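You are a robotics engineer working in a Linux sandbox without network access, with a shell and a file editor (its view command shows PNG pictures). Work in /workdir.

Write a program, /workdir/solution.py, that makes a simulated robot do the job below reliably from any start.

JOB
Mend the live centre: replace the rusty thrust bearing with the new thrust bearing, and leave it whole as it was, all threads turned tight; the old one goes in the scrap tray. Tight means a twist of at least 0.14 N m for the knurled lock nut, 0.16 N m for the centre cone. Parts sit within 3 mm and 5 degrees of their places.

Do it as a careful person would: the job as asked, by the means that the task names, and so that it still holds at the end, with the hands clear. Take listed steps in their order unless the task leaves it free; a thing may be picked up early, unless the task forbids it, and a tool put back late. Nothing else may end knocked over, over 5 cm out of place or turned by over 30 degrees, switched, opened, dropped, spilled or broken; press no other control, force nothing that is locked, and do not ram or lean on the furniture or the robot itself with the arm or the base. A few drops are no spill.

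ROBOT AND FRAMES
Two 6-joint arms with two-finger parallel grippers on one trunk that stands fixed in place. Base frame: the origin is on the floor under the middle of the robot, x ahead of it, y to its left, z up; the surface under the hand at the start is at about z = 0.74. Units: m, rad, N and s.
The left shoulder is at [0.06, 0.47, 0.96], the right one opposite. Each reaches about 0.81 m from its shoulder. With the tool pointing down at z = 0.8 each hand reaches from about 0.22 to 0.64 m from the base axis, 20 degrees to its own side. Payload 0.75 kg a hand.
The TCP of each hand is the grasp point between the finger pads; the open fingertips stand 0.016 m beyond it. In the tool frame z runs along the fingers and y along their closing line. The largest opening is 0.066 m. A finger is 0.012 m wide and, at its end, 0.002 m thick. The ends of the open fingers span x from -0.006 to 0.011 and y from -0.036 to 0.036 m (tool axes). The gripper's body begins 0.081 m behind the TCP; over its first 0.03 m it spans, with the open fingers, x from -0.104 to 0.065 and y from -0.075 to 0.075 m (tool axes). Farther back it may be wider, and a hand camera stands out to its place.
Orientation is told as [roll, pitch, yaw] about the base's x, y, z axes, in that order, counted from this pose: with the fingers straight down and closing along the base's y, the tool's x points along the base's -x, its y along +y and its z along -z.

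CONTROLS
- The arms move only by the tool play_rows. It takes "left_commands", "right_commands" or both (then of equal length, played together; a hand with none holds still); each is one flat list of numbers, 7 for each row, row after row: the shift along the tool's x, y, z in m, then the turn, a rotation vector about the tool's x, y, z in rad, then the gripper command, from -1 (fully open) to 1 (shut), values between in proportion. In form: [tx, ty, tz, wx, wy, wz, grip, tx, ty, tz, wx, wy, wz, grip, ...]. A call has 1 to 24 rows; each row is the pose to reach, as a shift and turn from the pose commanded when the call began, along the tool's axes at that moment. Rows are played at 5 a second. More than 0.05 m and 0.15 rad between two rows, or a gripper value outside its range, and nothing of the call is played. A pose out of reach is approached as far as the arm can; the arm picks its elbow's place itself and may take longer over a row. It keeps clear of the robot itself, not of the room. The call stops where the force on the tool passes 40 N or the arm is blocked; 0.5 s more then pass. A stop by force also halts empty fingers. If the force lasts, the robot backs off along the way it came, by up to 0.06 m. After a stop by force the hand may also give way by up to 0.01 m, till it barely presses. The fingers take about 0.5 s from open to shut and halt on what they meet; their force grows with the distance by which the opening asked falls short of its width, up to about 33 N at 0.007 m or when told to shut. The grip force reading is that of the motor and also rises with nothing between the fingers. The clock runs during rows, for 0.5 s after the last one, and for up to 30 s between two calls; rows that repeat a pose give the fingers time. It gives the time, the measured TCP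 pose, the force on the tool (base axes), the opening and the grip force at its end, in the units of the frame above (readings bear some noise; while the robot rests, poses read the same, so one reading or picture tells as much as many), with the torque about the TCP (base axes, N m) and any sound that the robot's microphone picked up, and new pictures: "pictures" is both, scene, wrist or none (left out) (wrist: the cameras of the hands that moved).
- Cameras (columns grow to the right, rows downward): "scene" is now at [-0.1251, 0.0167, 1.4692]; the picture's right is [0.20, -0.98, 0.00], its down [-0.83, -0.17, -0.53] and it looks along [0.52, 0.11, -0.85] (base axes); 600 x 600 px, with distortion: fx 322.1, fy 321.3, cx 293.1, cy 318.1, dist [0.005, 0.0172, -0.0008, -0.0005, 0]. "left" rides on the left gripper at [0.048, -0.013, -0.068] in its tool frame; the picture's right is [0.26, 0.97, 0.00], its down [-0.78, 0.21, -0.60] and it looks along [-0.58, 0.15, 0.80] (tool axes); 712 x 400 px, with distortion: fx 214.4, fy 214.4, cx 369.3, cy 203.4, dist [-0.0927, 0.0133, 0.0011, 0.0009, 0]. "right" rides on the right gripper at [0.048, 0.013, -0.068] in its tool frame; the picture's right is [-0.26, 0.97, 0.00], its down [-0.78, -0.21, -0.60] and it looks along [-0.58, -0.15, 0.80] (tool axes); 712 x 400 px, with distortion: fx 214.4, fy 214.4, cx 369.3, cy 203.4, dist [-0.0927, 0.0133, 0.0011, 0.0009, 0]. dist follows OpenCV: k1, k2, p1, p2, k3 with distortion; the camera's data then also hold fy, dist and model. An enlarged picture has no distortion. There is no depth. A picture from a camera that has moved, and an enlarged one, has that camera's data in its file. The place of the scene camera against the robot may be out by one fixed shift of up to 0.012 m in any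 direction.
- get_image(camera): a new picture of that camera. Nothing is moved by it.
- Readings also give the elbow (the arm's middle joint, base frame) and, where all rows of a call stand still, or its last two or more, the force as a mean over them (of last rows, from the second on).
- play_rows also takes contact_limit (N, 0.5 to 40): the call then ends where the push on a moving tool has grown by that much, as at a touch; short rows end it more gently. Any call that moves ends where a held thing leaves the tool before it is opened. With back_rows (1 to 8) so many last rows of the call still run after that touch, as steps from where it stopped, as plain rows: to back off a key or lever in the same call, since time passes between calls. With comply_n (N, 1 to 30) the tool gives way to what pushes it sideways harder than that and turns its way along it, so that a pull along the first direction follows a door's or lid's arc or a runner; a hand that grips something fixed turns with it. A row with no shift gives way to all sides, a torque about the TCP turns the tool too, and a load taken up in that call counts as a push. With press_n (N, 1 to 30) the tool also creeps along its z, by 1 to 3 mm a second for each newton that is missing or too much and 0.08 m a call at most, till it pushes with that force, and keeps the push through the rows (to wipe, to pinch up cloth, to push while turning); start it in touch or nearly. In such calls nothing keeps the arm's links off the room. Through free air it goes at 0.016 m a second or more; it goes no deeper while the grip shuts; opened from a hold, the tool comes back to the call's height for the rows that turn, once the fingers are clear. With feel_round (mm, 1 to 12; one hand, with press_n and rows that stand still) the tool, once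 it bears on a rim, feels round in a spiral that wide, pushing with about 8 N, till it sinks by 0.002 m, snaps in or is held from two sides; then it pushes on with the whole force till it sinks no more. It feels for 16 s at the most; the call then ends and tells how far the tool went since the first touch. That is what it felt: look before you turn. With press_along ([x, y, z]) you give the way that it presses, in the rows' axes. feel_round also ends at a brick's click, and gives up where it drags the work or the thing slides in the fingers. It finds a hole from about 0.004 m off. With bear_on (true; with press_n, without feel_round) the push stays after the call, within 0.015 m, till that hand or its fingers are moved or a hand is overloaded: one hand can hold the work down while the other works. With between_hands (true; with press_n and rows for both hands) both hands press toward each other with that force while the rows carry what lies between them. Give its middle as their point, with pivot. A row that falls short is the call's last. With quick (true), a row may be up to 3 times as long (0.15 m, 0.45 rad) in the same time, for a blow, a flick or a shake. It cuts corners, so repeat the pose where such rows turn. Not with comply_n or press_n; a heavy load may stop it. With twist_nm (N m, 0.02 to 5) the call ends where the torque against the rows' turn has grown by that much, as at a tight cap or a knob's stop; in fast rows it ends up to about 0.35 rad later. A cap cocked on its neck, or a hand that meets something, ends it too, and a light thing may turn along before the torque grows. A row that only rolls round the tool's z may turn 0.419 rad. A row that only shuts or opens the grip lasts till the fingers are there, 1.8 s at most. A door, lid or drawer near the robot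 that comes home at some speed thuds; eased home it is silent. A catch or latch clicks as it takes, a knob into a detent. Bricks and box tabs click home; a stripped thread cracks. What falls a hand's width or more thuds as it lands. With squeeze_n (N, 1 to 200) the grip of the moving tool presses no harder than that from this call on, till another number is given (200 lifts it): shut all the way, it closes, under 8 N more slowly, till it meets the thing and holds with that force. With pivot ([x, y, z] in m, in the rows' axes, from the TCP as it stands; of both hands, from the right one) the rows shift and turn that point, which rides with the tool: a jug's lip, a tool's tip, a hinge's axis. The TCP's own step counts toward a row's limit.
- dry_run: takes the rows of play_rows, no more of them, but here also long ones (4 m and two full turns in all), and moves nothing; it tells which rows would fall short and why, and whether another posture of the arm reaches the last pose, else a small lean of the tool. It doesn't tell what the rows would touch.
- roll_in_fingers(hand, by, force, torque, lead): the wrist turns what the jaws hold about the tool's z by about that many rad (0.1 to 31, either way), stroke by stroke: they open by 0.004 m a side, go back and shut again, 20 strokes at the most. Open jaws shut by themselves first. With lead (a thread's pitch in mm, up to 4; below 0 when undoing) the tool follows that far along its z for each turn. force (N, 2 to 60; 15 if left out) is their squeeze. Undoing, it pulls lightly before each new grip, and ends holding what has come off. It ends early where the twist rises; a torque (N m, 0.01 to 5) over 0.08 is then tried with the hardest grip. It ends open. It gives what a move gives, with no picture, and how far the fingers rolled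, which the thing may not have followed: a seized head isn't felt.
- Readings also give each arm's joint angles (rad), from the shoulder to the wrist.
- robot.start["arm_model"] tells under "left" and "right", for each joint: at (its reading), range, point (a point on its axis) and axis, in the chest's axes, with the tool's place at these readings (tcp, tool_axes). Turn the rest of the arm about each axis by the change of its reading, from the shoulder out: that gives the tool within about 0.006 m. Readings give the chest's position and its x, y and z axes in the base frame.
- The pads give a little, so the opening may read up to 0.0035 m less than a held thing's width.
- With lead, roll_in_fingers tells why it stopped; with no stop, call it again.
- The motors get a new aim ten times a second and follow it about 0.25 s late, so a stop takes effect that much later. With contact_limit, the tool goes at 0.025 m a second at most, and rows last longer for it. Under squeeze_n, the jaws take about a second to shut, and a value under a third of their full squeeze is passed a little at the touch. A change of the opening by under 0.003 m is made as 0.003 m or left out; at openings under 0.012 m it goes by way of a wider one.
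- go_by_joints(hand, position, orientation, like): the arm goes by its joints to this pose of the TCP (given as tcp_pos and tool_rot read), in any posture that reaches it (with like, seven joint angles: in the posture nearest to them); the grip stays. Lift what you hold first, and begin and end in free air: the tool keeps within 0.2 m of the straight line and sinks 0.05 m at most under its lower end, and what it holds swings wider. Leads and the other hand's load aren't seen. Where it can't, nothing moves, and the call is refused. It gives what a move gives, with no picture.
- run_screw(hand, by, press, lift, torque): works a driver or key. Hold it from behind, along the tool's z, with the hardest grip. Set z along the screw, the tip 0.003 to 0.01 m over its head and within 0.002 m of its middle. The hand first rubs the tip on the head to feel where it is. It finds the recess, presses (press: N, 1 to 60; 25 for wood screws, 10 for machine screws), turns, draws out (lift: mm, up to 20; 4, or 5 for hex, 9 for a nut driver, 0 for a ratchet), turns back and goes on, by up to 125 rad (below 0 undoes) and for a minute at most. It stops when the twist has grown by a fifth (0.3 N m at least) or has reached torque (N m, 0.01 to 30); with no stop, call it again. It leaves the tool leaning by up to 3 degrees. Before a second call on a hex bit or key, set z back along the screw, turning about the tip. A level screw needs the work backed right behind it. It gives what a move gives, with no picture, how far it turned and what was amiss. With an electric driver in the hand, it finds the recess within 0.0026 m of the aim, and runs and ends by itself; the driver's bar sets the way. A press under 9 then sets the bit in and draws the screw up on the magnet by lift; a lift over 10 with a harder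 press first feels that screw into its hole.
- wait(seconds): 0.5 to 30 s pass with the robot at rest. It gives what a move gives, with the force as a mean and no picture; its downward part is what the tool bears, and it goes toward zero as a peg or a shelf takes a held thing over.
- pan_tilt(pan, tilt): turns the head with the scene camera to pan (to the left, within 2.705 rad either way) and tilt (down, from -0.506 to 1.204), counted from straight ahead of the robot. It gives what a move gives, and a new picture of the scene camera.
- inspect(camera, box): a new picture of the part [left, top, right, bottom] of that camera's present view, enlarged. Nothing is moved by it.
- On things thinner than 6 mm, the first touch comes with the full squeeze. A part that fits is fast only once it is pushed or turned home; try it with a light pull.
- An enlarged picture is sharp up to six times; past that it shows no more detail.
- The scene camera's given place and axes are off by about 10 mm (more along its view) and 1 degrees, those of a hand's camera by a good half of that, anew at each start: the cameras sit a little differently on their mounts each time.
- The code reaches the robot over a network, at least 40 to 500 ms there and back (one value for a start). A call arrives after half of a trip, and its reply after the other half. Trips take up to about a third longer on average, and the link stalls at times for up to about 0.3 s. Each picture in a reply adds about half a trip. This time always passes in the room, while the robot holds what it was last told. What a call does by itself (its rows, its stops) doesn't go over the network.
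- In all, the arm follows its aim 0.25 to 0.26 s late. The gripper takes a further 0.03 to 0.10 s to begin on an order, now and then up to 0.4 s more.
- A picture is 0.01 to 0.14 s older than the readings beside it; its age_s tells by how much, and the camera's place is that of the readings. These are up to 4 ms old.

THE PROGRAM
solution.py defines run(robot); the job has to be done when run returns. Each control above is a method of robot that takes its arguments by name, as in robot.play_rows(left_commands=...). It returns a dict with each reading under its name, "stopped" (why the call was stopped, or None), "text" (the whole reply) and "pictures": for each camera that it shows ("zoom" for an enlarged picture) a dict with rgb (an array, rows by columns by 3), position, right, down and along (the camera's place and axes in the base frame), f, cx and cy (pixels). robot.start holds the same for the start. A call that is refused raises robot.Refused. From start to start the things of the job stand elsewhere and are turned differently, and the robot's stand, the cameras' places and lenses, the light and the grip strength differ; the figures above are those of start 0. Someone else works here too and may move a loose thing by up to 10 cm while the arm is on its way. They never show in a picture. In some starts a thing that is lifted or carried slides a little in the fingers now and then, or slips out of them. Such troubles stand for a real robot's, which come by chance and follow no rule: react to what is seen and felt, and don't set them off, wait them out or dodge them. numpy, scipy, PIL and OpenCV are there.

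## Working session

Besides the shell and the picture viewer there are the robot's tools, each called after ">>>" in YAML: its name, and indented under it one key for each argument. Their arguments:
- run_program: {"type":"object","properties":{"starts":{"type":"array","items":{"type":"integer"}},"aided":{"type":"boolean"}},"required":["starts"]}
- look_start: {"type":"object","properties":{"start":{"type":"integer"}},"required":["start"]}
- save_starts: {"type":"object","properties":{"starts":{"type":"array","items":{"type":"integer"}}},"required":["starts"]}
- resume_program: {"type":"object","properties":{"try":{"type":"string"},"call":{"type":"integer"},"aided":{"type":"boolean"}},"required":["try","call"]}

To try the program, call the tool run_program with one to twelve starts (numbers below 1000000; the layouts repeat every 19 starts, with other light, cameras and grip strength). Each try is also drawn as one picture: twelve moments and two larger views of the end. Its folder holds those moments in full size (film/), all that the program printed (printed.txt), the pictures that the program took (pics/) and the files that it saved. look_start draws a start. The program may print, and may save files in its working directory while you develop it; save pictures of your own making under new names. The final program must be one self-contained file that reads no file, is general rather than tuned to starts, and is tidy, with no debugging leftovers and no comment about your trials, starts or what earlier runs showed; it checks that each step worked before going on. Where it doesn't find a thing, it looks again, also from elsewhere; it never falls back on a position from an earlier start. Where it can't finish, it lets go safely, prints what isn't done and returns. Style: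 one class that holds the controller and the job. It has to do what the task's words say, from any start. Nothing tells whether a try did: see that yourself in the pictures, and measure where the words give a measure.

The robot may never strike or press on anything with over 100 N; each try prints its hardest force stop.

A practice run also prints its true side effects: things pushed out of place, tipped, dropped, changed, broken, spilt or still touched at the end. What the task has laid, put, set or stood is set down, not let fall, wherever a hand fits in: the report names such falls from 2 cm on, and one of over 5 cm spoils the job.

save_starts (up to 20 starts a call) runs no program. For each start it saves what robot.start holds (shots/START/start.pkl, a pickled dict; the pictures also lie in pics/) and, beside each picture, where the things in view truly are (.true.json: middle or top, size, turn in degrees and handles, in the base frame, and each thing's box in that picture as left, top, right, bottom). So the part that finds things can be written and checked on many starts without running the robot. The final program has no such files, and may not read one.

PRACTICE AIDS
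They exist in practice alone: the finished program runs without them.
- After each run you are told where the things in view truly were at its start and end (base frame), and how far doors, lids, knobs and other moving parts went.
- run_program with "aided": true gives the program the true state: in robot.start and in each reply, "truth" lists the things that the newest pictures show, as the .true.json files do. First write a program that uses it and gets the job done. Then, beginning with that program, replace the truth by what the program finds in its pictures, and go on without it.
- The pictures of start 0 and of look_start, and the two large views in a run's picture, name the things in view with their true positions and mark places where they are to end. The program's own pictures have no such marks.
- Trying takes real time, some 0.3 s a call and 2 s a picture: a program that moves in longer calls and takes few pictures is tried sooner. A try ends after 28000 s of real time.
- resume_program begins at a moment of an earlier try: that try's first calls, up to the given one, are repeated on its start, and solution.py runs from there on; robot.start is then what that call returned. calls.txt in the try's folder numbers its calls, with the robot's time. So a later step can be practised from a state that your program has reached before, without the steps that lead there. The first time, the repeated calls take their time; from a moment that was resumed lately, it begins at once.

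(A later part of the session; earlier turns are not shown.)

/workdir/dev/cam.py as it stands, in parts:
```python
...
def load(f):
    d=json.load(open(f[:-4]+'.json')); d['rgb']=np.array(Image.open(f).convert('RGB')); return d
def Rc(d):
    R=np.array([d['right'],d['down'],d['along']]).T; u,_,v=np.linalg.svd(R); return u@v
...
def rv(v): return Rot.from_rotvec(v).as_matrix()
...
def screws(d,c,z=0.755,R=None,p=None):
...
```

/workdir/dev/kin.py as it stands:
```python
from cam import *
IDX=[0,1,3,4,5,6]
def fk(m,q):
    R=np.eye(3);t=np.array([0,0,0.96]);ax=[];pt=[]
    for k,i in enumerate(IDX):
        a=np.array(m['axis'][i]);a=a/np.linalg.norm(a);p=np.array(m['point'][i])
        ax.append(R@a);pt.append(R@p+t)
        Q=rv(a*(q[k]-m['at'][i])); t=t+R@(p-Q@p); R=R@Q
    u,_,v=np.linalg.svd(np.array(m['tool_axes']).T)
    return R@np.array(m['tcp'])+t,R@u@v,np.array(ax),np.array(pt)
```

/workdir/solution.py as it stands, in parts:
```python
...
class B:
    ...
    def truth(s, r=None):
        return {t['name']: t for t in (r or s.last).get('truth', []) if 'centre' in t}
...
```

```bash
cd /workdir; cat > /tmp/g.py <<'E'
import sys; sys.path.insert(0,'/workdir/dev')
from kin import *
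from scipy.optimize import least_squares
from scipy.ndimage import map_coordinates
obs=pickle.load(open('/tmp/obs.pkl','rb')); F=pickle.load(open('/tmp/F.pkl','rb'))
RM=rv([-0.5445,-0.4180,1.2635]); PM=np.array([0.0475,-0.0127,-0.0675])
runs=list(obs)
init={'007_start0':[-1.5,-2.7,-0.7],'007_start5':[1.2,2.3,1.3],'007_start12':[-6.4,-4.6,1.7],'007_start2':[-9.1,7.7,6]}
def model(s,w):
    xc,xd,t,g,ex,ax,ay=s; out=[]
    for sg in(-1,1):
        y=w/2+g; B=np.array([xc,sg*(y+t),.016]);C=np.array([xc,sg*y,.016]);D=np.array([xd,sg*y,.016])
        A=B+np.array([ax,sg*ay,-1])*0.014;E=D+np.array([ex,0,-1])*0.014
        for a,b,ts in((A,B,np.linspace(0,.9,10)),(B,C,[.5]),(C,D,np.linspace(.12,.88,8)),(D,E,np.linspace(.12,1,10))):
            for k in ts: out.append((a+(b-a)*k,(b-a)*sg))
    return np.array([o[0] for o in out]),np.array([o[1] for o in out])
def pj(d,m,P):
    q=(P-PM-m[:3])@(rv(m[3:6])@RM); return q[:,:2]/q[:,2:]*d['f']+[d['cx'],d['cy']]
def find(d,g,m,s,w,reach):
    P,T=model(s,w);u=pj(d,m,P);t=pj(d,m,P+T*.01)-u;t/=np.linalg.norm(t,axis=1)[:,None];n=np.c_[-t[:,1],t[:,0]]
    k=np.arange(-reach,reach+.1,.25);pts=u[:,None]+n[:,None]*k[None,:,None]
    pr=map_coordinates(g,[pts[...,1],pts[...,0]],order=1,mode='nearest');gr=np.gradient(pr,axis=1)
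    if np.abs(gr.min(1)).mean()>gr.max(1).mean(): gr=-gr
    gs=cv2.GaussianBlur(gr,(9,1),2)
    i=gs.argmax(1);ok=(gs.max(1)>2)&(u[:,0]>8)&(u[:,0]<704)&(u[:,1]<390)&(u[:,1]>8)
    return u+n*k[i][:,None],n,ok
D={}
for run,(c,am,O) in obs.items():
    D[run]=[]
    for n,d,l,M in O:
        if len(M)<3: continue
        q=np.array(l['left_joint angles'])[IDX];p2,R2,ax,pt=fk(am['left'],q)
        R=Rc(d)@RM.T;p=np.array(d['position'])-R@PM
        D[run].append((d,p,R,np.r_[np.cross(ax,p2-pt).T,ax.T],np.array([[c[0]+k[0]*0.038,c[1]+k[1]*0.053,0.755] for k in M]),np.array([M[k][2:4] for k in M])))
s=np.array([.0072,-.003,.0012,0.0003,-.25,.25,.4]); X={r:np.r_[np.array(init[r])/1e3,np.zeros(9)] for r in runs}
def corner(r):
    d,w,g,cs=F[r][2]; m=(g<55).astype('u1');m=cv2.morphologyEx(m,cv2.MORPH_OPEN,np.ones((5,5))); out=[]
    for sl,sg in((slice(0,330),1),(slice(330,712),-1)):
        mm=np.zeros_like(m);mm[:,sl]=m[:,sl];y,x=np.nonzero(mm);i=np.argmin(y-sg*x*.6);out.append((x[i],y[i]))
    P=np.array([[.0072,-w/2,.016],[.0072,w/2,.016]])
    return least_squares(lambda t:(pj(d,np.r_[t,0,0,0],P)-out).ravel(),np.zeros(3)).x
for r in runs: X[r][:3]=corner(r); print(X[r][:3])
for reach in(25,12,6,4):
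    E={r:[(d,w)+find(d,g,X[r],s,w,reach) for d,w,g,cs in F[r]] for r in runs}
    def f(x):
        s=x[:7];out=[]
        for k,r in enumerate(runs):
            m=x[7+12*k:19+12*k]
            for d,w,u,n,ok in E[r]: out.append(((pj(d,m,model(s,w)[0])-u)*n).sum(1)[ok]/0.7)
        nf=sum(map(len,out))
        for k,r in enumerate(runs):
            m=x[7+12*k:19+12*k]
            for d,p,R,J,P,uv in D[r]:
                tw=J@m[6:];Rt=rv(tw[3:])@R;out.append((pj(d,m,(P-p-tw[:3])@Rt)-uv).ravel()/0.5)
            out.append(np.r_[m[:3]/.005,m[3:6]/.01,m[6:]/.03])
        f.nf=nf;return np.concatenate(out)
    S=least_squares(f,np.r_[s,np.concatenate([X[r] for r in runs])],loss='soft_l1' if reach>6 else 'cauchy',x_scale='jac',max_nfev=25)
    s=S.x[:7]
    for k,r in enumerate(runs): X[r]=S.x[7+12*k:19+12*k]
    print(reach,s.round(5).tolist(),np.median(np.abs(S.fun[:f.nf])),np.percentile(np.abs(S.fun[:f.nf]),90),np.median(np.abs(S.fun[f.nf:])))
for r in runs: print(r,(X[r][:3]*1e3).round(1),np.degrees(X[r][3:6]).round(2),np.degrees(X[r][6:]).round(2))
E
time python3 /tmp/g.py
```

```text
[  4.7236  -1.2562 -22.8862]
[  4.7395  -1.2604 -22.9628]
[ 0.0239 -0.0045 -0.1465]
[ 0.0108 -0.006  -0.1289]
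25 [0.00585, 0.00026, 0.03577, -0.00229, -0.88262, 0.09563, 2.32471] 6.743411547939723 48.8259924118596 47.856382737341676
12 [-0.71779, -0.04562, 5385034.88744, -0.00259, -3.65426, 0.09563, 2.32471] 6.287757628530326 21.92300825303887 26.706324011204913
6 [-0.71779, -131428774187.37807, 5385034.88744, 575102100.59154, -15417856269339.047, 0.09563, 2.32471] 5.6658238451729765 5.6658238451729765 26.7023679188772
numpy/_core/fromnumeric.py:3860: RuntimeWarning: Mean of empty slice.
  return _methods._mean(a, axis=axis, dtype=dtype,
numpy/_core/_methods.py:144: RuntimeWarning: invalid value encountered in scalar divide
  ret = ret.dtype.type(ret / rcount)
Traceback (most recent call last):
  File "/tmp/g.py", line 60, in <module>
    print(reach,s.round(5).tolist(),np.median(np.abs(S.fun[:f.nf])),np.percentile(np.abs(S.fun[:f.nf]),90),np.median(np.abs(S.fun[f.nf:])))
                                                                    ~~~~~~~~~~~~~^^^^^^^^^^^^^^^^^^^^^^^^^
IndexError: index -1 is out of bounds for axis 0 with size 0

real	0m22.833s
user	0m26.455s
sys	0m0.207s
```

```bash
cd /workdir; python3 - <<'E'
s=open('/tmp/g.py').read()
a=s.index('def corner(r)');b=s.index('for reach in')
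s=s[:a]+'''
def coarse(r):
    G=np.stack(np.meshgrid(*[np.arange(-.016,.0161,.001)]*3),-1).reshape(-1,3);sc=0
    for d,w,g,cs in (F[r][0],F[r][2]):
        L=cv2.GaussianBlur(np.log(g+20),(0,0),3);P,T=model(s,w);u=pj(d,np.zeros(6),P);t=pj(d,np.zeros(6),P+T*.01)-u;t/=np.linalg.norm(t,axis=1)[:,None];n=np.c_[-t[:,1],t[:,0]]
        q=(P[None]-PM-G[:,None])@RM;u=q[...,:2]/q[...,2:]*d['f']+[d['cx'],d['cy']]
        S=lambda v:L[np.clip(v[...,1],0,len(L)-1).astype(int),np.clip(v[...,0],0,711).astype(int)]
        sc=sc+(S(u+5*n)-S(u-5*n)).mean(1)
    print(r,G[sc.argmax()],sc.max(),G[sc.argmin()],sc.min()); return G[np.abs(sc).argmax()]
for r in runs: X[r][:3]=coarse(r)
'''+s[b:].replace('(25,12,6,4)','(12,8,4,4)')
open('/tmp/g.py','w').write(s)
E
time python3 /tmp/g.py 2>&1 | tail -14
```

```text
007_start0 [-0.002 -0.004 -0.002] 1.6216784 [0.014 0.002 0.016] -0.22321495
007_start5 [0.001 0.001 0.002] 1.7583855 [ 0.013 -0.012  0.012] -0.15254255
007_start12 [-0.009 -0.003  0.001] 1.5965614 [0.015 0.007 0.014] -0.17690875
007_start2 [-0.009  0.005  0.006] 1.3568565 [0.007 0.004 0.007] -0.1698935
12 [0.00771, -0.00234, 0.00139, 0.00018, -0.16563, 0.20261, 0.43295] 0.6619953695629249 3.437795325355859 0.5727595253640543
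8 [0.00798, -0.00211, 0.00143, 0.00013, -0.17141, 0.2015, 0.43328] 0.5910967200585087 2.936283903889524 0.5743787669929077
4 [0.00825, -0.00177, 0.00156, 1e-05, -0.17677, 0.19511, 0.45084] 0.4380744645492768 3.0470572158619897 0.4952036737182971
4 [0.00826, -0.00176, 0.00155, 1e-05, -0.17841, 0.19533, 0.45049] 0.3868867301951263 2.8213617198136274 0.49652901015107886
007_start0 [-1.8 -3.7 -1.3] [ 0.01  0.28 -0.24] [ 0.12 -0.06 -0.04 -0.7   0.28 -0.05]
007_start5 [1.6 0.1 2.2] [-0.66  0.08 -0.29] [-0.91  1.21 -1.66  0.57  2.74 -0.07]
007_start12 [-7.1 -2.4  0.6] [ 0.31 -0.48  0.31] [ 0.35 -0.53  0.73 -0.37 -1.56  0.88]
007_start2 [-8.1  4.3  6.5] [-0.16 -0.33 -0.14] [ 0.24  0.25 -0.7  -1.57  2.31 -0.28]
real	0m19.017s
user	0m22.527s
sys	0m0.564s
```

```bash
cd /workdir; python3 - <<'E'
s=open('/tmp/g.py').read()
s=s.replace("xc,xd,t,g,ex,ax,ay=s; out=[]\n    for sg in(-1,1):\n","out=[];g=s[14]\n    for sg in(-1,1):\n        xc,xd,t,ey,ex,ax,ay=s[:7] if sg<0 else s[7:14]\n").replace("[ex,0,-1]","[ex,ey*sg,-1]")
s=s.replace("s=np.array([.0072,-.003,.0012,0.0003,-.25,.25,.4])","s=np.array([.008,-.002,.0015,0.0,-.18,.2,.45]*2+[0])").replace("x[:7]","x[:15]").replace("7+12*k:19+12*k","15+12*k:27+12*k")
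s+='''
for r in runs[1:3]:
  for d,w,u,n,ok in E[r][::2]: print(w,np.where(ok,((pj(d,X[r],model(s,w)[0])-u)*n).sum(1),np.nan).round(1)[::2].tolist())
'''
open('/tmp/g.py','w').write(s)
E
time python3 /tmp/g.py 2>&1 | tail -10
```

```text
4 [0.00847, -0.00172, 0.00157, 0.09921, -0.35928, 0.19238, 0.45473, 0.00832, -0.00169, 0.00148, 0.10356, -0.36538, 0.19872, 0.4472, -6e-05] 0.308805037336472 0.6825309100331013 0.4897153581988505
4 [0.00848, -0.00171, 0.00156, 0.09915, -0.3589, 0.19256, 0.45516, 0.00832, -0.0017, 0.00147, 0.1028, -0.36378, 0.19848, 0.44795, -6e-05] 0.3321972516981957 0.7026657776909985 0.48984890225545996
007_start0 [-1.7 -3.6 -1.1] [ 0.01  0.27 -0.07] [ 0.12 -0.11 -0.01 -0.69  0.26  0.11]
007_start5 [1.7 0.2 2.4] [-0.67  0.06 -0.12] [-0.92  1.19 -1.66  0.58  2.75  0.09]
007_start12 [-7.  -2.3  0.8] [ 0.3  -0.49  0.48] [ 0.34 -0.59  0.78 -0.36 -1.59  1.05]
007_start2 [-8.   4.4  6.7] [-0.17 -0.35  0.03] [ 0.23  0.19 -0.64 -1.56  2.27 -0.11]
0.0661 [nan, nan, 0.0, 0.0, -0.0, 0.0, 0.3, 0.0, -0.2, -0.5, 0.0, -0.0, -0.0, -0.0, -0.0, 0.0, 0.0, 0.0, 0.3, 0.3, 0.0, 0.0, 0.0, 0.0, -0.0, -0.0, -0.0, -0.0, nan]
0.0301 [0.3, 0.3, 0.3, 0.0, 0.3, 0.0, -0.0, -0.2, -0.5, -0.5, -0.5, -0.5, -0.5, -0.2, -0.2, 0.2, -0.0, 0.2, -0.0, 0.2, -0.2, -0.2, -0.3, -0.3, -0.3, -0.3, -0.3, -0.3, -0.5]
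0.0661 [-0.3, -0.0, -0.0, -0.0, -0.0, -0.0, 0.5, -0.0, -0.0, -0.0, -0.0, -0.0, -0.0, -0.0, -0.0, nan, 0.0, nan, -0.5, -0.2, 0.0, 0.0, 0.0, -0.0, -0.0, -0.3, -0.0, -0.1, -0.1]
0.0301 [0.3, 0.0, 0.3, 0.2, 0.2, 0.0, -0.3, -0.3, -0.5, -0.8, -0.5, -0.5, -0.8, -0.5, -0.5, -0.0, -0.0, -0.0, -0.0, -0.0, -0.2, -0.5, -0.5, -0.3, -0.5, -0.5, -0.5, -0.5, -0.5]
real	0m32.467s
user	0m35.349s
sys	0m0.751s
```

```bash
cd /workdir
cat > dev/core.py <<'E'
"""Replace the thrust bearing of a live centre."""
import itertools
from collections import namedtuple
from types import SimpleNamespace

import cv2
import numpy as np
from scipy import ndimage
from scipy.optimize import least_squares
from scipy.spatial.transform import Rotation

UP = np.array([0.0, 0.0, 1.0])
FINGERS_DOWN = np.diag([-1.0, 1.0, -1.0])
JOINTS = [0, 1, 3, 4, 5, 6]
FULL_OPENING = 0.066
FINGERTIP = 0.016
TABLE = 0.74
SCREWS = np.array([[x, y, 0.015] for x in (-0.038, 0.038) for y in (-0.053, 0.053)])
MOUNT_SPREAD = np.array([0.006] * 3 + [0.008] * 3)
PLAY_SPREAD = np.array([0.003, 0.0015, 0.0015, 0.005, 0.005, 0.005])


def turn(vector):
    return cv2.Rodrigues(np.asarray(vector, float))[0]


def turn_vector(matrix):
    return Rotation.from_matrix(matrix).as_rotvec()


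def frame(position=(0, 0, 0), axes=np.eye(3)):
    pose = np.eye(4)
    pose[:3, :3], pose[:3, 3] = axes, position
    return pose


def nudge(pose, twist):
    """The pose shifted, and turned about its own origin, along the outer axes."""
    return frame(pose[:3, 3] + twist[:3], turn(twist[3:]) @ pose[:3, :3])


def apply(pose, points):
    return np.asarray(points) @ pose[:3, :3].T + pose[:3, 3]


def inverse(pose):
    return frame(-pose[:3, 3] @ pose[:3, :3], pose[:3, :3].T)


def upright(position, yaw=0.0, lean=0.0):
    """A tool pose with level closing line; a positive lean points the fingers away from the camera's side."""
    return frame(position, turn(UP * yaw) @ turn([0, -lean, 0]) @ FINGERS_DOWN)


def camera_pose(picture):
    u, _, v = np.linalg.svd(np.array([picture['right'], picture['down'], picture['along']]).T)
    return frame(picture['position'], u @ v)


def project(view, points, pose=None):
    local = apply(inverse(view.pose if pose is None else pose), points)
    return local[..., :2] / np.maximum(local[..., 2:], 1e-3) * view.f + view.centre


def sample(image, pixels):
    flat = pixels.reshape(-1, 2)
    out = [ndimage.map_coordinates(layer, flat.T[::-1], order=1, cval=np.nan)
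           for layer in np.atleast_3d(image).transpose(2, 0, 1)]
    return np.stack(out, -1).reshape(pixels.shape[:-1] + image.shape[2:])


def normals(view, points, tangents, pose=None):
    pixels = project(view, points, pose)
    along = project(view, points + 1e-4 * tangents, pose) - pixels
    along /= np.linalg.norm(along, axis=-1, keepdims=True) + 1e-12
    return pixels, along[..., ::-1] * [-1, 1]


def top_view(view, centre, half, step):
    """The picture laid onto the level plane through centre; columns run along x, rows along y."""
    ticks = np.arange(-int(half / step), int(half / step) + 1) * step
    points = np.stack(np.meshgrid(ticks, ticks, [0.0]), -1)[:, :, 0] + centre
    pixels = project(view, points).astype(np.float32)
    return cv2.remap(view.rgb, pixels, None, cv2.INTER_CUBIC), points


class Unfinished(Exception):
    """A step of the job could not be done."""


class LiveCentreRepair:
    def __init__(self, robot):
        self.robot = robot
        self.state = robot.start
        self.model = robot.start['arm_model']
        self.lenses = dict(robot.start['pictures'])
        hands = ('left', 'right')
        self.reading = {hand: self.read_pose(hand) for hand in hands}
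        self.nominal_mount = {hand: inverse(self.reading[hand]) @ camera_pose(self.lenses[hand]) for hand in hands}
        self.mount_error = {hand: np.zeros(6) for hand in hands}
        self.joint_error = {hand: np.zeros(6) for hand in hands}
        self.play = {hand: np.zeros(6) for hand in hands}
        self.grip = {hand: -1.0 for hand in hands}
        self.scene_error = np.zeros(6)
        self.plate = None

    # ---------------------------------------------------------------- arm model

    def call(self, control, **arguments):
        reply = getattr(self.robot, control)(**arguments)
        if 'left_tcp_pos' in reply:
            self.state = reply
            self.reading = {hand: self.read_pose(hand) for hand in self.reading}
        return reply

    def read_pose(self, hand):
        axes = Rotation.from_euler('xyz', self.state[hand + '_tool_rot']).as_matrix() @ FINGERS_DOWN
        return frame(self.state[hand + '_tcp_pos'], axes)

    def jacobian(self, hand):
        model, angles = self.model[hand], self.state[hand + '_joint angles']
        chain = frame(self.state['chest position'], np.array(self.state['chest axes']).T)
        columns = []
        for joint in JOINTS:
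            axis, point = np.array(model['axis'][joint]), np.array(model['point'][joint])
            direction = chain[:3, :3] @ axis
            columns.append(np.r_[np.cross(direction, self.reading[hand][:3, 3] - apply(chain, point)), direction])
            rotation = turn(axis * (angles[joint] - model['at'][joint]))
            chain = chain @ frame(point - rotation @ point, rotation)
        return np.array(columns).T

    def tool(self, hand):
        """Best estimate of where the tool truly is."""
        return nudge(self.reading[hand], self.jacobian(hand) @ (self.joint_error[hand] + self.play[hand]))

    def mount(self, hand, error=None):
        return nudge(self.nominal_mount[hand], self.mount_error[hand] if error is None else error)

    def opening(self, hand):
        return self.state[hand + '_gripper_width']

    # ---------------------------------------------------------------- motion

    def rows(self, hand, steps, **options):
        """Play twists (base axes, from the present pose) as rows."""
        axes = self.tool(hand)[:3, :3]
        commands = [float(value) for step in steps for value in (*step[:3] @ axes, *step[3:] @ axes, self.grip[hand])]
        return self.call('play_rows', **{hand + '_commands': commands}, **options)

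    def shift(self, hand, by, spin=(0, 0, 0), step=0.025, **options):
        twist = np.r_[by, spin].astype(float)
        count = int(np.ceil(max(np.linalg.norm(twist[:3]) / step, np.linalg.norm(twist[3:]) / 0.095, 1)))
        calls = -(-count // 24)
        share = np.linspace(0, 1, -(-count // calls) + 1)[1:]
        share = share * share * (3 - 2 * share)
        for _ in range(calls):
            reply = self.rows(hand, np.outer(share, twist / calls), **options)
            if reply['stopped']:
                break
        return reply

    def offset(self, hand, goal):
        tool = self.tool(hand)
        return np.r_[goal[:3, 3] - tool[:3, 3], turn_vector(goal[:3, :3] @ tool[:3, :3].T)]

    def move(self, hand, goal, **options):
        twist = self.offset(hand, goal)
        return self.shift(hand, twist[:3], twist[3:], **options)

    def hop(self, hand, twist, height=0.018):
        """Correct the pose by way of a rise, so that the joints' friction always ends on the same side."""
        rise = np.r_[UP * height, 0, 0, 0]
        steps = [twist * 0.5 + rise * 0.6, twist + rise, twist + rise]
        steps += [twist + rise * share for share in (0.75, 0.5, 0.3, 0.15, 0.05, 0, 0)]
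        if np.linalg.norm(twist[:3]) > 0.03 or np.linalg.norm(twist[3:]) > 0.2:
            return self.shift(hand, twist[:3], twist[3:])
        return self.rows(hand, steps)

    def set_opening(self, hand, width, squeeze=200):
        self.grip[hand] = float(np.clip(1 - 2 * width / FULL_OPENING, -1, 1))
        return self.rows(hand, [np.zeros(6)] * 2, squeeze_n=squeeze)

    # ---------------------------------------------------------------- cameras

    def look(self, camera, points, margin=8):
        """An enlarged picture that holds the given points."""
        lens = self.lenses[camera]
        if camera == 'scene':
            pose = nudge(camera_pose(lens), self.scene_error)
        else:
            pose = self.tool(camera) @ self.mount(camera)
        local = apply(inverse(pose), points)
        flat = np.clip(local[:, :2] / np.maximum(local[:, 2:], 1e-3), -2, 2)
        radius = np.minimum((flat ** 2).sum(1, keepdims=True), 4)
        k1, k2 = lens.get('dist', (0, 0))[:2]
        pixels = flat * (1 + k1 * radius + k2 * radius ** 2) * lens['f'] + [lens['cx'], lens['cy']]
        size = np.array(lens['rgb'].shape[1::-1])
        half = np.minimum(np.maximum(np.ptp(pixels, axis=0) / 2 + margin, size / 12), size / 2)
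        middle = np.clip((pixels.min(0) + pixels.max(0)) / 2, half, size - half)
        box = [int(round(value)) for value in (*(middle - half), *(middle + half))]
        picture = self.call('inspect', camera=camera, box=box)['pictures']['zoom']
        view = SimpleNamespace(camera=camera, rgb=picture['rgb'], f=picture['f'],
                               centre=np.array([picture['cx'], picture['cy']]))
        if camera == 'scene':
            view.reading = camera_pose(picture)
            view.pose = nudge(view.reading, self.scene_error)
        else:
            view.reading = self.reading[camera] = camera_pose(picture) @ inverse(self.nominal_mount[camera])
            view.jacobian = self.jacobian(camera)
            view.pose = self.tool(camera) @ self.mount(camera)
        return view

    @staticmethod
    def finger_outline(opening):
        """Points and directions of the fingertips' edges as a hand camera sees them, in the tool frame."""
        points, tangents = [], []
        for side in (-1, 1):
            near = np.array([0.0084, side * opening / 2, FINGERTIP])
            far = np.array([-0.0017, side * opening / 2, FINGERTIP])
            outer = near + [0, side * 0.0015, 0]
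            for start, end in ((outer + 0.014 * np.array([0.195, side * 0.451, -1]), outer), (near, far),
                               (far, far + 0.014 * np.array([-0.361, side * 0.101, -1]))):
                points += [start + share * (end - start) for share in np.linspace(0.12, 0.88, 9)]
                tangents += [side * (end - start) / np.linalg.norm(end - start)] * 9
        return np.array(points), np.array(tangents)

    def calibrate_mount(self, hand):
        """Find how the hand's camera sits on its mount, from the outline of the fingers."""
        shots = []
        for width in (0.02, FULL_OPENING):
            self.set_opening(hand, width)
            points, tangents = self.finger_outline(self.opening(hand))
            view = self.look(hand, apply(self.tool(hand), self.finger_outline(0.06)[0]), margin=32)
            grey = np.log(view.rgb.astype(np.float32).mean(2) + 20)
            shots.append((view, grey, points, tangents))
        grid = np.stack(np.meshgrid(*[np.linspace(-0.018, 0.018, 25)] * 3), -1).reshape(-1, 3)
        contrast = 0
        for view, grey, points, tangents in shots:
            _, across = normals(view, points, tangents, self.nominal_mount[hand])
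            pixels = project(view, points - grid[:, None], self.nominal_mount[hand])
            soft = cv2.GaussianBlur(grey, (0, 0), 3)
            contrast = contrast + np.nan_to_num(sample(soft, pixels + 5 * across) - sample(soft, pixels - 5 * across)).mean(1)
        error = np.r_[grid[contrast.argmax()], 0, 0, 0]
        for reach in (10, 5, 3):
            edges = []
            for view, grey, points, tangents in shots:
                pixels, across = normals(view, points, tangents, self.mount(hand, error))
                ticks = np.arange(-reach, reach + 0.1, 0.25)
                profile = sample(np.exp(grey), pixels[:, None] + ticks[:, None] * across[:, None])
                slope = np.nan_to_num(ndimage.gaussian_filter1d(profile, 3, axis=1, order=1, mode='nearest'))
                seen = slope.max(1) > 1.5
                edges.append((view, points[seen], (pixels + ticks[slope.argmax(1), None] * across)[seen], across[seen]))

            def misfit(error):
                return np.concatenate([((project(view, points, self.mount(hand, error)) - found) * across).sum(1)
                                       for view, points, found, across in edges])

            error = least_squares(lambda e: np.r_[misfit(e) / 0.7, e / MOUNT_SPREAD], error,
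                                  loss='soft_l1', x_scale=MOUNT_SPREAD).x
        self.mount_error[hand] = error
        self.dbg('mount', hand, error[:3] * 1e3, np.degrees(error[3:]), (np.abs(misfit(error)) < 1).sum())
        return (np.abs(misfit(error)) < 1).sum() > 60

    @staticmethod
    def screw_heads(view, centre, half=0.11):
        """Places, on the level of centre, of whole bright screw heads with a dark socket."""
        step = 0.0003
        image, points = top_view(view, centre, half, step)
        grey = cv2.GaussianBlur(image.astype(np.float32).mean(2), (0, 0), 1.2)
        level = np.log(grey + 12)
        ring = np.zeros((23, 23), np.uint8)
        cv2.circle(ring, (11, 11), 10, 1)
        response = cv2.GaussianBlur(cv2.erode(level, ring) - level, (0, 0), 1.0)
        rows, columns = np.nonzero((response == cv2.dilate(response, np.ones((15, 15)))) & (response > 0.3))
        y, x = np.mgrid[-15:16, -15:16]
        radius = np.hypot(x, y)
        heads = []
        for place in np.c_[columns, rows].astype(float):
            for _ in range(3):
                patch = cv2.getRectSubPix(grey, (31, 31), tuple(place))
                rim = patch[(radius > 9.5) & (radius < 12.5)]
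                dark, bright = patch[radius < 2].mean(), np.median(rim)
                weight = np.clip((0.65 - (patch - dark) / max(bright - dark, 1)) / 0.4, 0, 1) * (radius < 10) + 1e-9
                place += [(weight * x).sum() / weight.sum(), (weight * y).sum() / weight.sum()]
            if np.percentile(rim, 3) > dark + 0.62 * (bright - dark) and 25 < weight.sum() < 200:
                heads.append(points[0, 0] + np.r_[place * step, 0])
        return np.reshape(heads, (-1, 3))

    def match_screws(self, view, slack):
        """Note in the view which screws of the base plate it shows, and where."""
        expected = apply(self.plate, SCREWS)
        heads = self.screw_heads(view, expected.mean(0), 0.075 + slack)
        best = (0, 0, [], [])
        for head, screw in itertools.product(heads, expected):
            apart = np.linalg.norm(head - screw)
            if apart < slack:
                gaps = np.linalg.norm(expected[:, None] + head - screw - heads, axis=2)
                which = np.nonzero(gaps.min(1) < 0.002 + slack / 6)[0]
                if (len(which), -apart) > best[:2]:
                    best = (len(which), -apart, which, heads[gaps.argmin(1)[which]])
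        view.screws = SCREWS[best[2]]
        view.pixels = project(view, np.reshape(best[3], (-1, 3)))
        return best[0]

    def look_at_plate(self, camera, slack=0.012):
        corners = apply(self.plate, SCREWS + np.sign(SCREWS) * [slack + 0.006, slack + 0.006, 0])
        view = self.look(camera, corners, margin=2)
        self.match_screws(view, slack)
        return view

    def screw_misfit(self, view, plate, joints, mount):
        pose = nudge(view.reading, view.jacobian @ joints) @ mount
        return (project(view, apply(plate, view.screws), pose) - view.pixels).ravel() / 0.2

    def calibrate_joints(self, hand, views, move_plate):
        """Fit the joints' offsets, and the mount once more, to several views of the plate's screws."""
        first = self.mount_error[hand]
        spread = np.r_[[0.0004] * 3, [0.004] * 3, [0.02] * 6, [0.02 if move_plate else 1e-5] * 3,
                       np.tile(PLAY_SPREAD, len(views))]
        lever = np.array([0, 0, FINGERTIP]) - self.mount(hand)[:3, 3]

        def unpack(x):
            x = x * spread
            mount_error = first + np.r_[x[:3] - np.cross(x[3:6], lever), x[3:6]]
            return mount_error, x[6:12], nudge(self.plate, np.r_[x[12:14], 0, 0, 0, x[14]]), x[15:].reshape(-1, 6)

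        def misfit(x):
            mount_error, joints, plate, plays = unpack(x)
            mount = self.mount(hand, mount_error)
            return np.concatenate([self.screw_misfit(view, plate, joints + play, mount)
                                   for view, play in zip(views, plays)] + [x])

        fit = least_squares(misfit, np.zeros(len(spread)), loss='soft_l1', f_scale=2, max_nfev=30)
        self.mount_error[hand], self.joint_error[hand], self.plate, plays = unpack(fit.x)
        self.play[hand] = plays[-1]
        self.dbg('joints', hand, self.mount_error[hand][:3] * 1e3, np.degrees(self.mount_error[hand][3:]), np.degrees(self.joint_error[hand]), self.plate[:3, 3], turn_vector(self.plate[:3, :3])[2], fit.cost, [len(v.screws) for v in views])

    def locate(self, hand):
        """Take up the joints' present play from a view of the plate."""
        view = self.look_at_plate(hand)
        if len(view.screws):
            mount = self.mount(hand)
            spread = np.r_[PLAY_SPREAD[0], 0.004, 0.004, 1.5 * PLAY_SPREAD[3:]]
            fit = least_squares(lambda x: np.r_[self.screw_misfit(view, self.plate, self.joint_error[hand] + x * spread, mount), x],
                                self.play[hand] / spread, loss='soft_l1', f_scale=2)
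            self.play[hand] = fit.x * spread
            view.pose = self.tool(hand) @ mount
            self.dbg('  locate', len(view.screws), np.degrees(self.play[hand]).round(2), round(fit.cost, 1))
        return view

    def align(self, hand, goal, tolerance=0.0005, tries=5):
        """Bring the tool to a pose near the spindle, judged by the plate's screws."""
        for attempt in range(tries + 1):
            self.locate(hand)
            twist = self.offset(hand, goal)
            self.dbg('  align', (twist[:3] * 1e3).round(1), np.degrees(twist[3:]).round(1))
            if attempt and np.linalg.norm(twist[:2]) < tolerance and abs(twist[2]) < 0.0012 and np.linalg.norm(twist[3:5]) < 0.012:
                return True
            if attempt < tries:
                self.hop(hand, twist)
        return np.linalg.norm(twist[:2]) < 3 * tolerance

    def spin(self, hand, angle, rise=0.0, pace=0.35, **options):
        """Turn the tool about its own axis; positive is clockwise seen from above."""
        count = int(np.ceil(abs(angle) / pace))
        commands = [float(value) for k in range(1, count + 1)
                    for value in (0, 0, -rise * k / count, 0, 0, angle * k / count, self.grip[hand])]
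        return self.call('play_rows', **{hand + '_commands': commands}, **options)

    def dbg(self, *a):
        print(*a)
E
cat > dev/hooks.py <<'E'

# ---- dev only
import pickle
np.set_printoptions(precision=4, suppress=True, linewidth=170)
class Tap:
    def __init__(s, robot):
        s._r = robot; s.start = robot.start; s.Refused = robot.Refused; s.log = []; s.n = 0; s.truth = {}; s.job = None
        s.rec('start', {}, robot.start)
    def rec(s, name, kw, r):
        d = {k: v for k, v in r.items() if k != 'pictures'}
        d['cams'] = {c: {k: v for k, v in p.items() if k != 'rgb'} for c, p in (r.get('pictures') or {}).items()}
        if s.job is not None: d['job'] = pickle.loads(pickle.dumps(s.snapshot()))
        s.log.append((s.n, name, kw, d))
        for t in r.get('truth') or []:
            if 'centre' in t: s.truth[t['name']] = t
    def snapshot(s):
        return {k: v for k, v in s.job.__dict__.items() if k not in ('robot', 'lenses', 'state', 'model', 'views')}
    def save(s):
        pickle.dump(s.log, open('log.pkl', 'wb'))
    def __getattr__(s, name):
        def f(**kw):
            r = getattr(s._r, name)(**kw); s.n += 1; s.rec(name, kw, r)
            if r.get('stopped'): print(s.n, name, 'STOPPED', str(r['stopped'])[:110])
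            return r
        return f
def show(j, tag='', h='left'):
    l = j.state; T = j.tool(h)
    print(j.robot.n, tag, 't', l['t'], T[:3, 3], np.degrees(Rotation.from_matrix(T[:3, :3] @ FINGERS_DOWN).as_euler('xyz')).round(1), 'F', l[h + '_force'], 'Tz', l[h + '_ft_torque'][2], 'w', l[h + '_gripper_width'], l[h + '_finger_force'])
def tr(j, name):
    t = j.robot.truth.get(name)
    if t: print('     truth', name, t['centre'], t['yaw'], t['tilt'])
    return t
E
cat > dev/mk.sh <<'E'
#!/bin/bash
cat /workdir/dev/core.py /workdir/dev/hooks.py "$1" > /workdir/solution.py
E
cat > dev/e5.py <<'E'
def run(robot):
    tap = Tap(robot); j = tap.job = LiveCentreRepair(tap)
    try: go(j, tap)
    finally: tap.save()
def go(j, tap):
    h = 'left'
    c = np.array(tap.truth['centre cone']['centre']); j.plate = frame([c[0], c[1], TABLE])
    j.move('right', upright([0.3, -0.35, 1.05]))
    j.move(h, upright([c[0] - 0.04, c[1], 0.98]))
    j.calibrate_mount(h)
    views = []
    for d, yaw, lean in (((-0.04, 0, 0.98), 0, 0), ((-0.03, 0.04, 0.97), -1.0, 0), ((0, 0.03, 0.955), -2.2, 0), ((-0.06, 0.06, 0.96), -0.8, 0.25), ((-0.03, -0.02, 0.96), 0.9, 0), ((-0.03, 0, 0.95), 0, 0)):
        j.move(h, upright([c[0] + d[0], c[1] + d[1], d[2]], yaw, lean)); views.append(j.look_at_plate(h, 0.035))
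    j.calibrate_joints(h, views, False)
    def at(z, x=0.0): return upright([c[0] + x, c[1], z])
    def pic(name):
        j.look('scene', [c + [0.04, 0.04, 0.06], c - [0.04, 0.04, 0.06]]); return tr(j, name)
    def hand_pic():
        j.look(h, apply(j.tool(h), [[0.025, 0.028, 0.025], [-0.022, -0.028, 0], [-0.022, 0.028, 0], [0.025, -0.028, 0.025]]))
    def unscrew(name, strokes, w):
        j.spin(h, 2.6)
        for k in range(strokes):
            j.set_opening(h, 0); show(j, 'shut')
            if k == 0:
                for i in range(6): j.spin(h, -0.08); show(j, 'break')
                j.spin(h, -4.0)
            else: j.spin(h, -4.48, rise=0.001)
            show(j, 'turned')
            z = j.tool(h)[2, 3]
            j.shift(h, UP * 0.03, step=0.004); show(j, 'pull'); pic(name)
            if j.tool(h)[2, 3] > z + 0.008: j.spin(h, 1.88); return
            j.shift(h, -UP * 0.03, step=0.01)
            j.set_opening(h, w); show(j, 'open'); j.spin(h, 4.48)
            if k % 2: j.align(h, frame([c[0], c[1], z], upright(c, -2.6)[:3, :3]), tries=1)
    def park(name, dx, dy, bottom, top):
        j.shift(h, UP * (top - j.tool(h)[2, 3]), step=0.006); show(j, 'lifted'); hand_pic(); j.locate(h); tr(j, name)
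        j.move(h, upright([c[0] + dx, c[1] + dy, top])); j.move(h, upright([c[0] + dx, c[1] + dy, 0.744 + bottom + 0.02])); show(j, 'over'); hand_pic(); tr(j, name)
        j.shift(h, -UP * 0.04, step=0.003, contact_limit=5); show(j, 'down')
        j.set_opening(h, 0.06); j.shift(h, UP * 0.04)
        j.look(h, [[c[0] + dx + a, c[1] + dy + b, 0.75] for a in (-.04, .04) for b in (-.04, .04)]); tr(j, name)
        j.shift(h, UP * (0.92 - j.tool(h)[2, 3]))
    j.move(h, at(0.93)); j.align(h, at(0.93), tries=1); j.move(h, at(0.855), step=0.01); j.align(h, at(0.853))
    unscrew('centre cone', 9, 0.06)
    park('centre cone', 0.045, 0.29, 0.04, 0.93)
    j.move(h, at(0.915)); j.align(h, at(0.915, 0.001), tries=1); j.set_opening(h, 0.048); j.move(h, at(0.884, 0.001), step=0.01); j.align(h, at(0.8825, 0.001)); hand_pic()
    unscrew('knurled lock nut', 14, 0.045)
    park('knurled lock nut', -0.05, 0.18, 0.019, 0.92)
    for name, zb, dx in (('sealed ball bearing', 0.8525, 0), ('brass spacer', 0.8385, 0.05), ('rusty thrust bearing', 0.8235, -0.05)):
        j.move(h, at(0.915, 0.002)); j.set_opening(h, 0.05); j.align(h, at(0.915, 0.002), tries=1); pic(name); j.move(h, at(zb + 0.02, 0.002), step=0.01); j.align(h, at(zb + 0.0185, 0.002)); hand_pic()
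        j.set_opening(h, 0, 20); show(j, 'shut'); hand_pic(); tr(j, name)
        park(name, dx, 0.18 if name[0] != 'r' else 0.25, 0.0185, 0.92)
    j.move(h, at(0.915)); j.locate(h); pic('x')
    j.move(h, upright([c[0] - 0.09, c[1], 0.86], 0, 0.7)); j.locate(h); j.look(h, [c + [0.02, 0.03, 0.02], c - [0.02, 0.03, 0.07]])
    j.move(h, at(0.93, -0.05))
E
dev/mk.sh dev/e5.py
```

```text
(no output)
```

>>> run_program:
  starts: [0]
  aided: true

```text
start 0: the program ran to its end; ended at 306 s after 227 calls; force stops 1, the hardest at 55 N; side effects: none; picture: runs/008_start0/film.png
truly, at the start (base frame, m): thrust bearing middle [0.309, 0.144, 0.747], turned 104.0 degrees; centre cone middle [0.43, 0.13, 0.865], turned -90.0 degrees; scrap tray top [0.423, -0.107, 0.744], turned 67.0 degrees; scrap tray middle [0.423, -0.107, 0.755], turned 67.0 degrees; green parts tray middle [0.43, 0.355, 0.746], turned -90.0 degrees
truly, at the end (base frame, m): thrust bearing middle [0.309, 0.144, 0.747], turned 104.0 degrees; brass spacer middle [0.43, 0.13, 0.845], turned 161.0 degrees; sealed ball bearing middle [0.43, 0.13, 0.858], turned 122.0 degrees; knurled lock nut middle [0.43, 0.13, 0.871], turned -85.0 degrees; centre cone middle [0.492, 0.449, 0.796], turned 8.0 degrees; rusty thrust bearing middle [0.43, 0.13, 0.831], turned 151.0 degrees; scrap tray top [0.423, -0.107, 0.744], turned 67.0 degrees; scrap tray middle [0.423, -0.107, 0.755], turned 67.0 degrees; green parts tray middle [0.429, 0.39, 0.746], turned -98.0 degrees; leaflet middle [0.704, 0.122, 0.873], turned -100.0 degrees
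e on the tool passed its limit at 55 N (the readings are from after the 
182 lifted t 250.8 [0.4283 0.13   0.8592] [ 1.1  1.2 -0.4] F [5.3, -5.0, 2.2] Tz -0.02 w 0.0288 20.9
  locate 3 [-0.01 -0.04 -0.   -0.04  0.06 -0.03] 0.0
     truth brass spacer [0.43, 0.13, 0.845] 170.0 0
185 play_rows STOPPED stopped in row 6 (left hand): the held thing left the tool; the commanded pose is now the measured one
186 over t 255.2 [0.4823 0.3057 0.787 ] [-0.6 -0.5  0. ] F [0.5, 0.2, 2.6] Tz 0.07 w 0.0 24.6
     truth brass spacer [0.43, 0.13, 0.845] 169.0 0
188 play_rows STOPPED stopped in row 11 (left hand): the force on the tool changed by as much as was asked; the commanded pose now l
188 down t 258.3 [0.4829 0.3059 0.7601] [-0.5 -0.6 -0. ] F [-0.5, -0.2, 3.7] Tz 0.01 w 0.0 24.1
     truth brass spacer [0.43, 0.13, 0.845] 169.0 0
  locate 4 [-0.   -0.02  0.    0.01  0.04 -0.  ] 0.2
  align [ -4.5  -1.  -14.7] [ 0.3  1.5 -0.1]
  locate 4 [-0.01 -0.01 -0.03 -0.03  0.04 -0.  ] 0.3
  align [-2.5  1.1 -4.8] [ 0.3  0.6 -0.1]
     truth rusty thrust bearing [0.43, 0.13, 0.831] 165.0 0
  locate 2 [-0.01 -0.07  0.   -0.04  0.16 -0.01] 0.1
  align [ 0.8  1.5 -1.7] [-0.2 -0.2  0.3]
  locate 2 [-0.   -0.05  0.   -0.    0.12  0.  ] 0.1
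  align [0.6 1.  1.2] [ 0.1 -0.1  0.1]
  locate 2 [-0.01 -0.05  0.   -0.02  0.12  0.  ] 0.1
  align [ 0.6 -0.4  1.7] [-0.1 -0.1  0. ]
  locate 2 [-0.01 -0.05  0.   -0.03  0.1  -0.  ] 0.1
  align [ 0.1 -0.1 -0.1] [-0.1 -0.1  0. ]
208 shut t 282.0 [0.4312 0.1301 0.8404] [ 0.1  0.1 -0.1] F [-2.2, 1.3, 0.6] Tz 0.04 w 0.0304 18.9
     truth rusty thrust bearing [0.43, 0.13, 0.831] 165.0 0
210 play_rows STOPPED stopped in row 14 (left hand): the held thing left the tool; the commanded pose is now the measured one
210 lifted t 285.8 [0.4287 0.1348 0.9054] [1.2 1.4 0.4] F [0.6, -1.4, -2.0] Tz 0.02 w 0.0 1.5
  locate 4 [-0.01 -0.01 -0.01 -0.    0.03 -0.  ] 0.2
     truth rusty thrust bearing [0.43, 0.13, 0.831] 151.0 0
214 over t 290.8 [0.3866 0.377  0.7889] [-0.7 -1.  -0.1] F [1.3, -0.1, 2.0] Tz 0.03 w 0.0 1.7
     truth rusty thrust bearing [0.43, 0.13, 0.831] 151.0 0
216 play_rows STOPPED stopped in row 11 (left hand): the force on the tool changed by as much as was asked; the commanded pose now l
216 down t 293.8 [0.3855 0.3766 0.76  ] [-0.9 -1.1 -0.1] F [0.0, -0.2, 0.2] Tz -0.01 w 0.0 1.7
     truth rusty thrust bearing [0.43, 0.13, 0.831] 151.0 0
  locate 4 [ 0.01  0.   -0.03  0.    0.01 -0.  ] 0.3
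  locate 4 [-0.11 -0.29  0.4   0.14 -0.35 -0.4 ] 3.7
```

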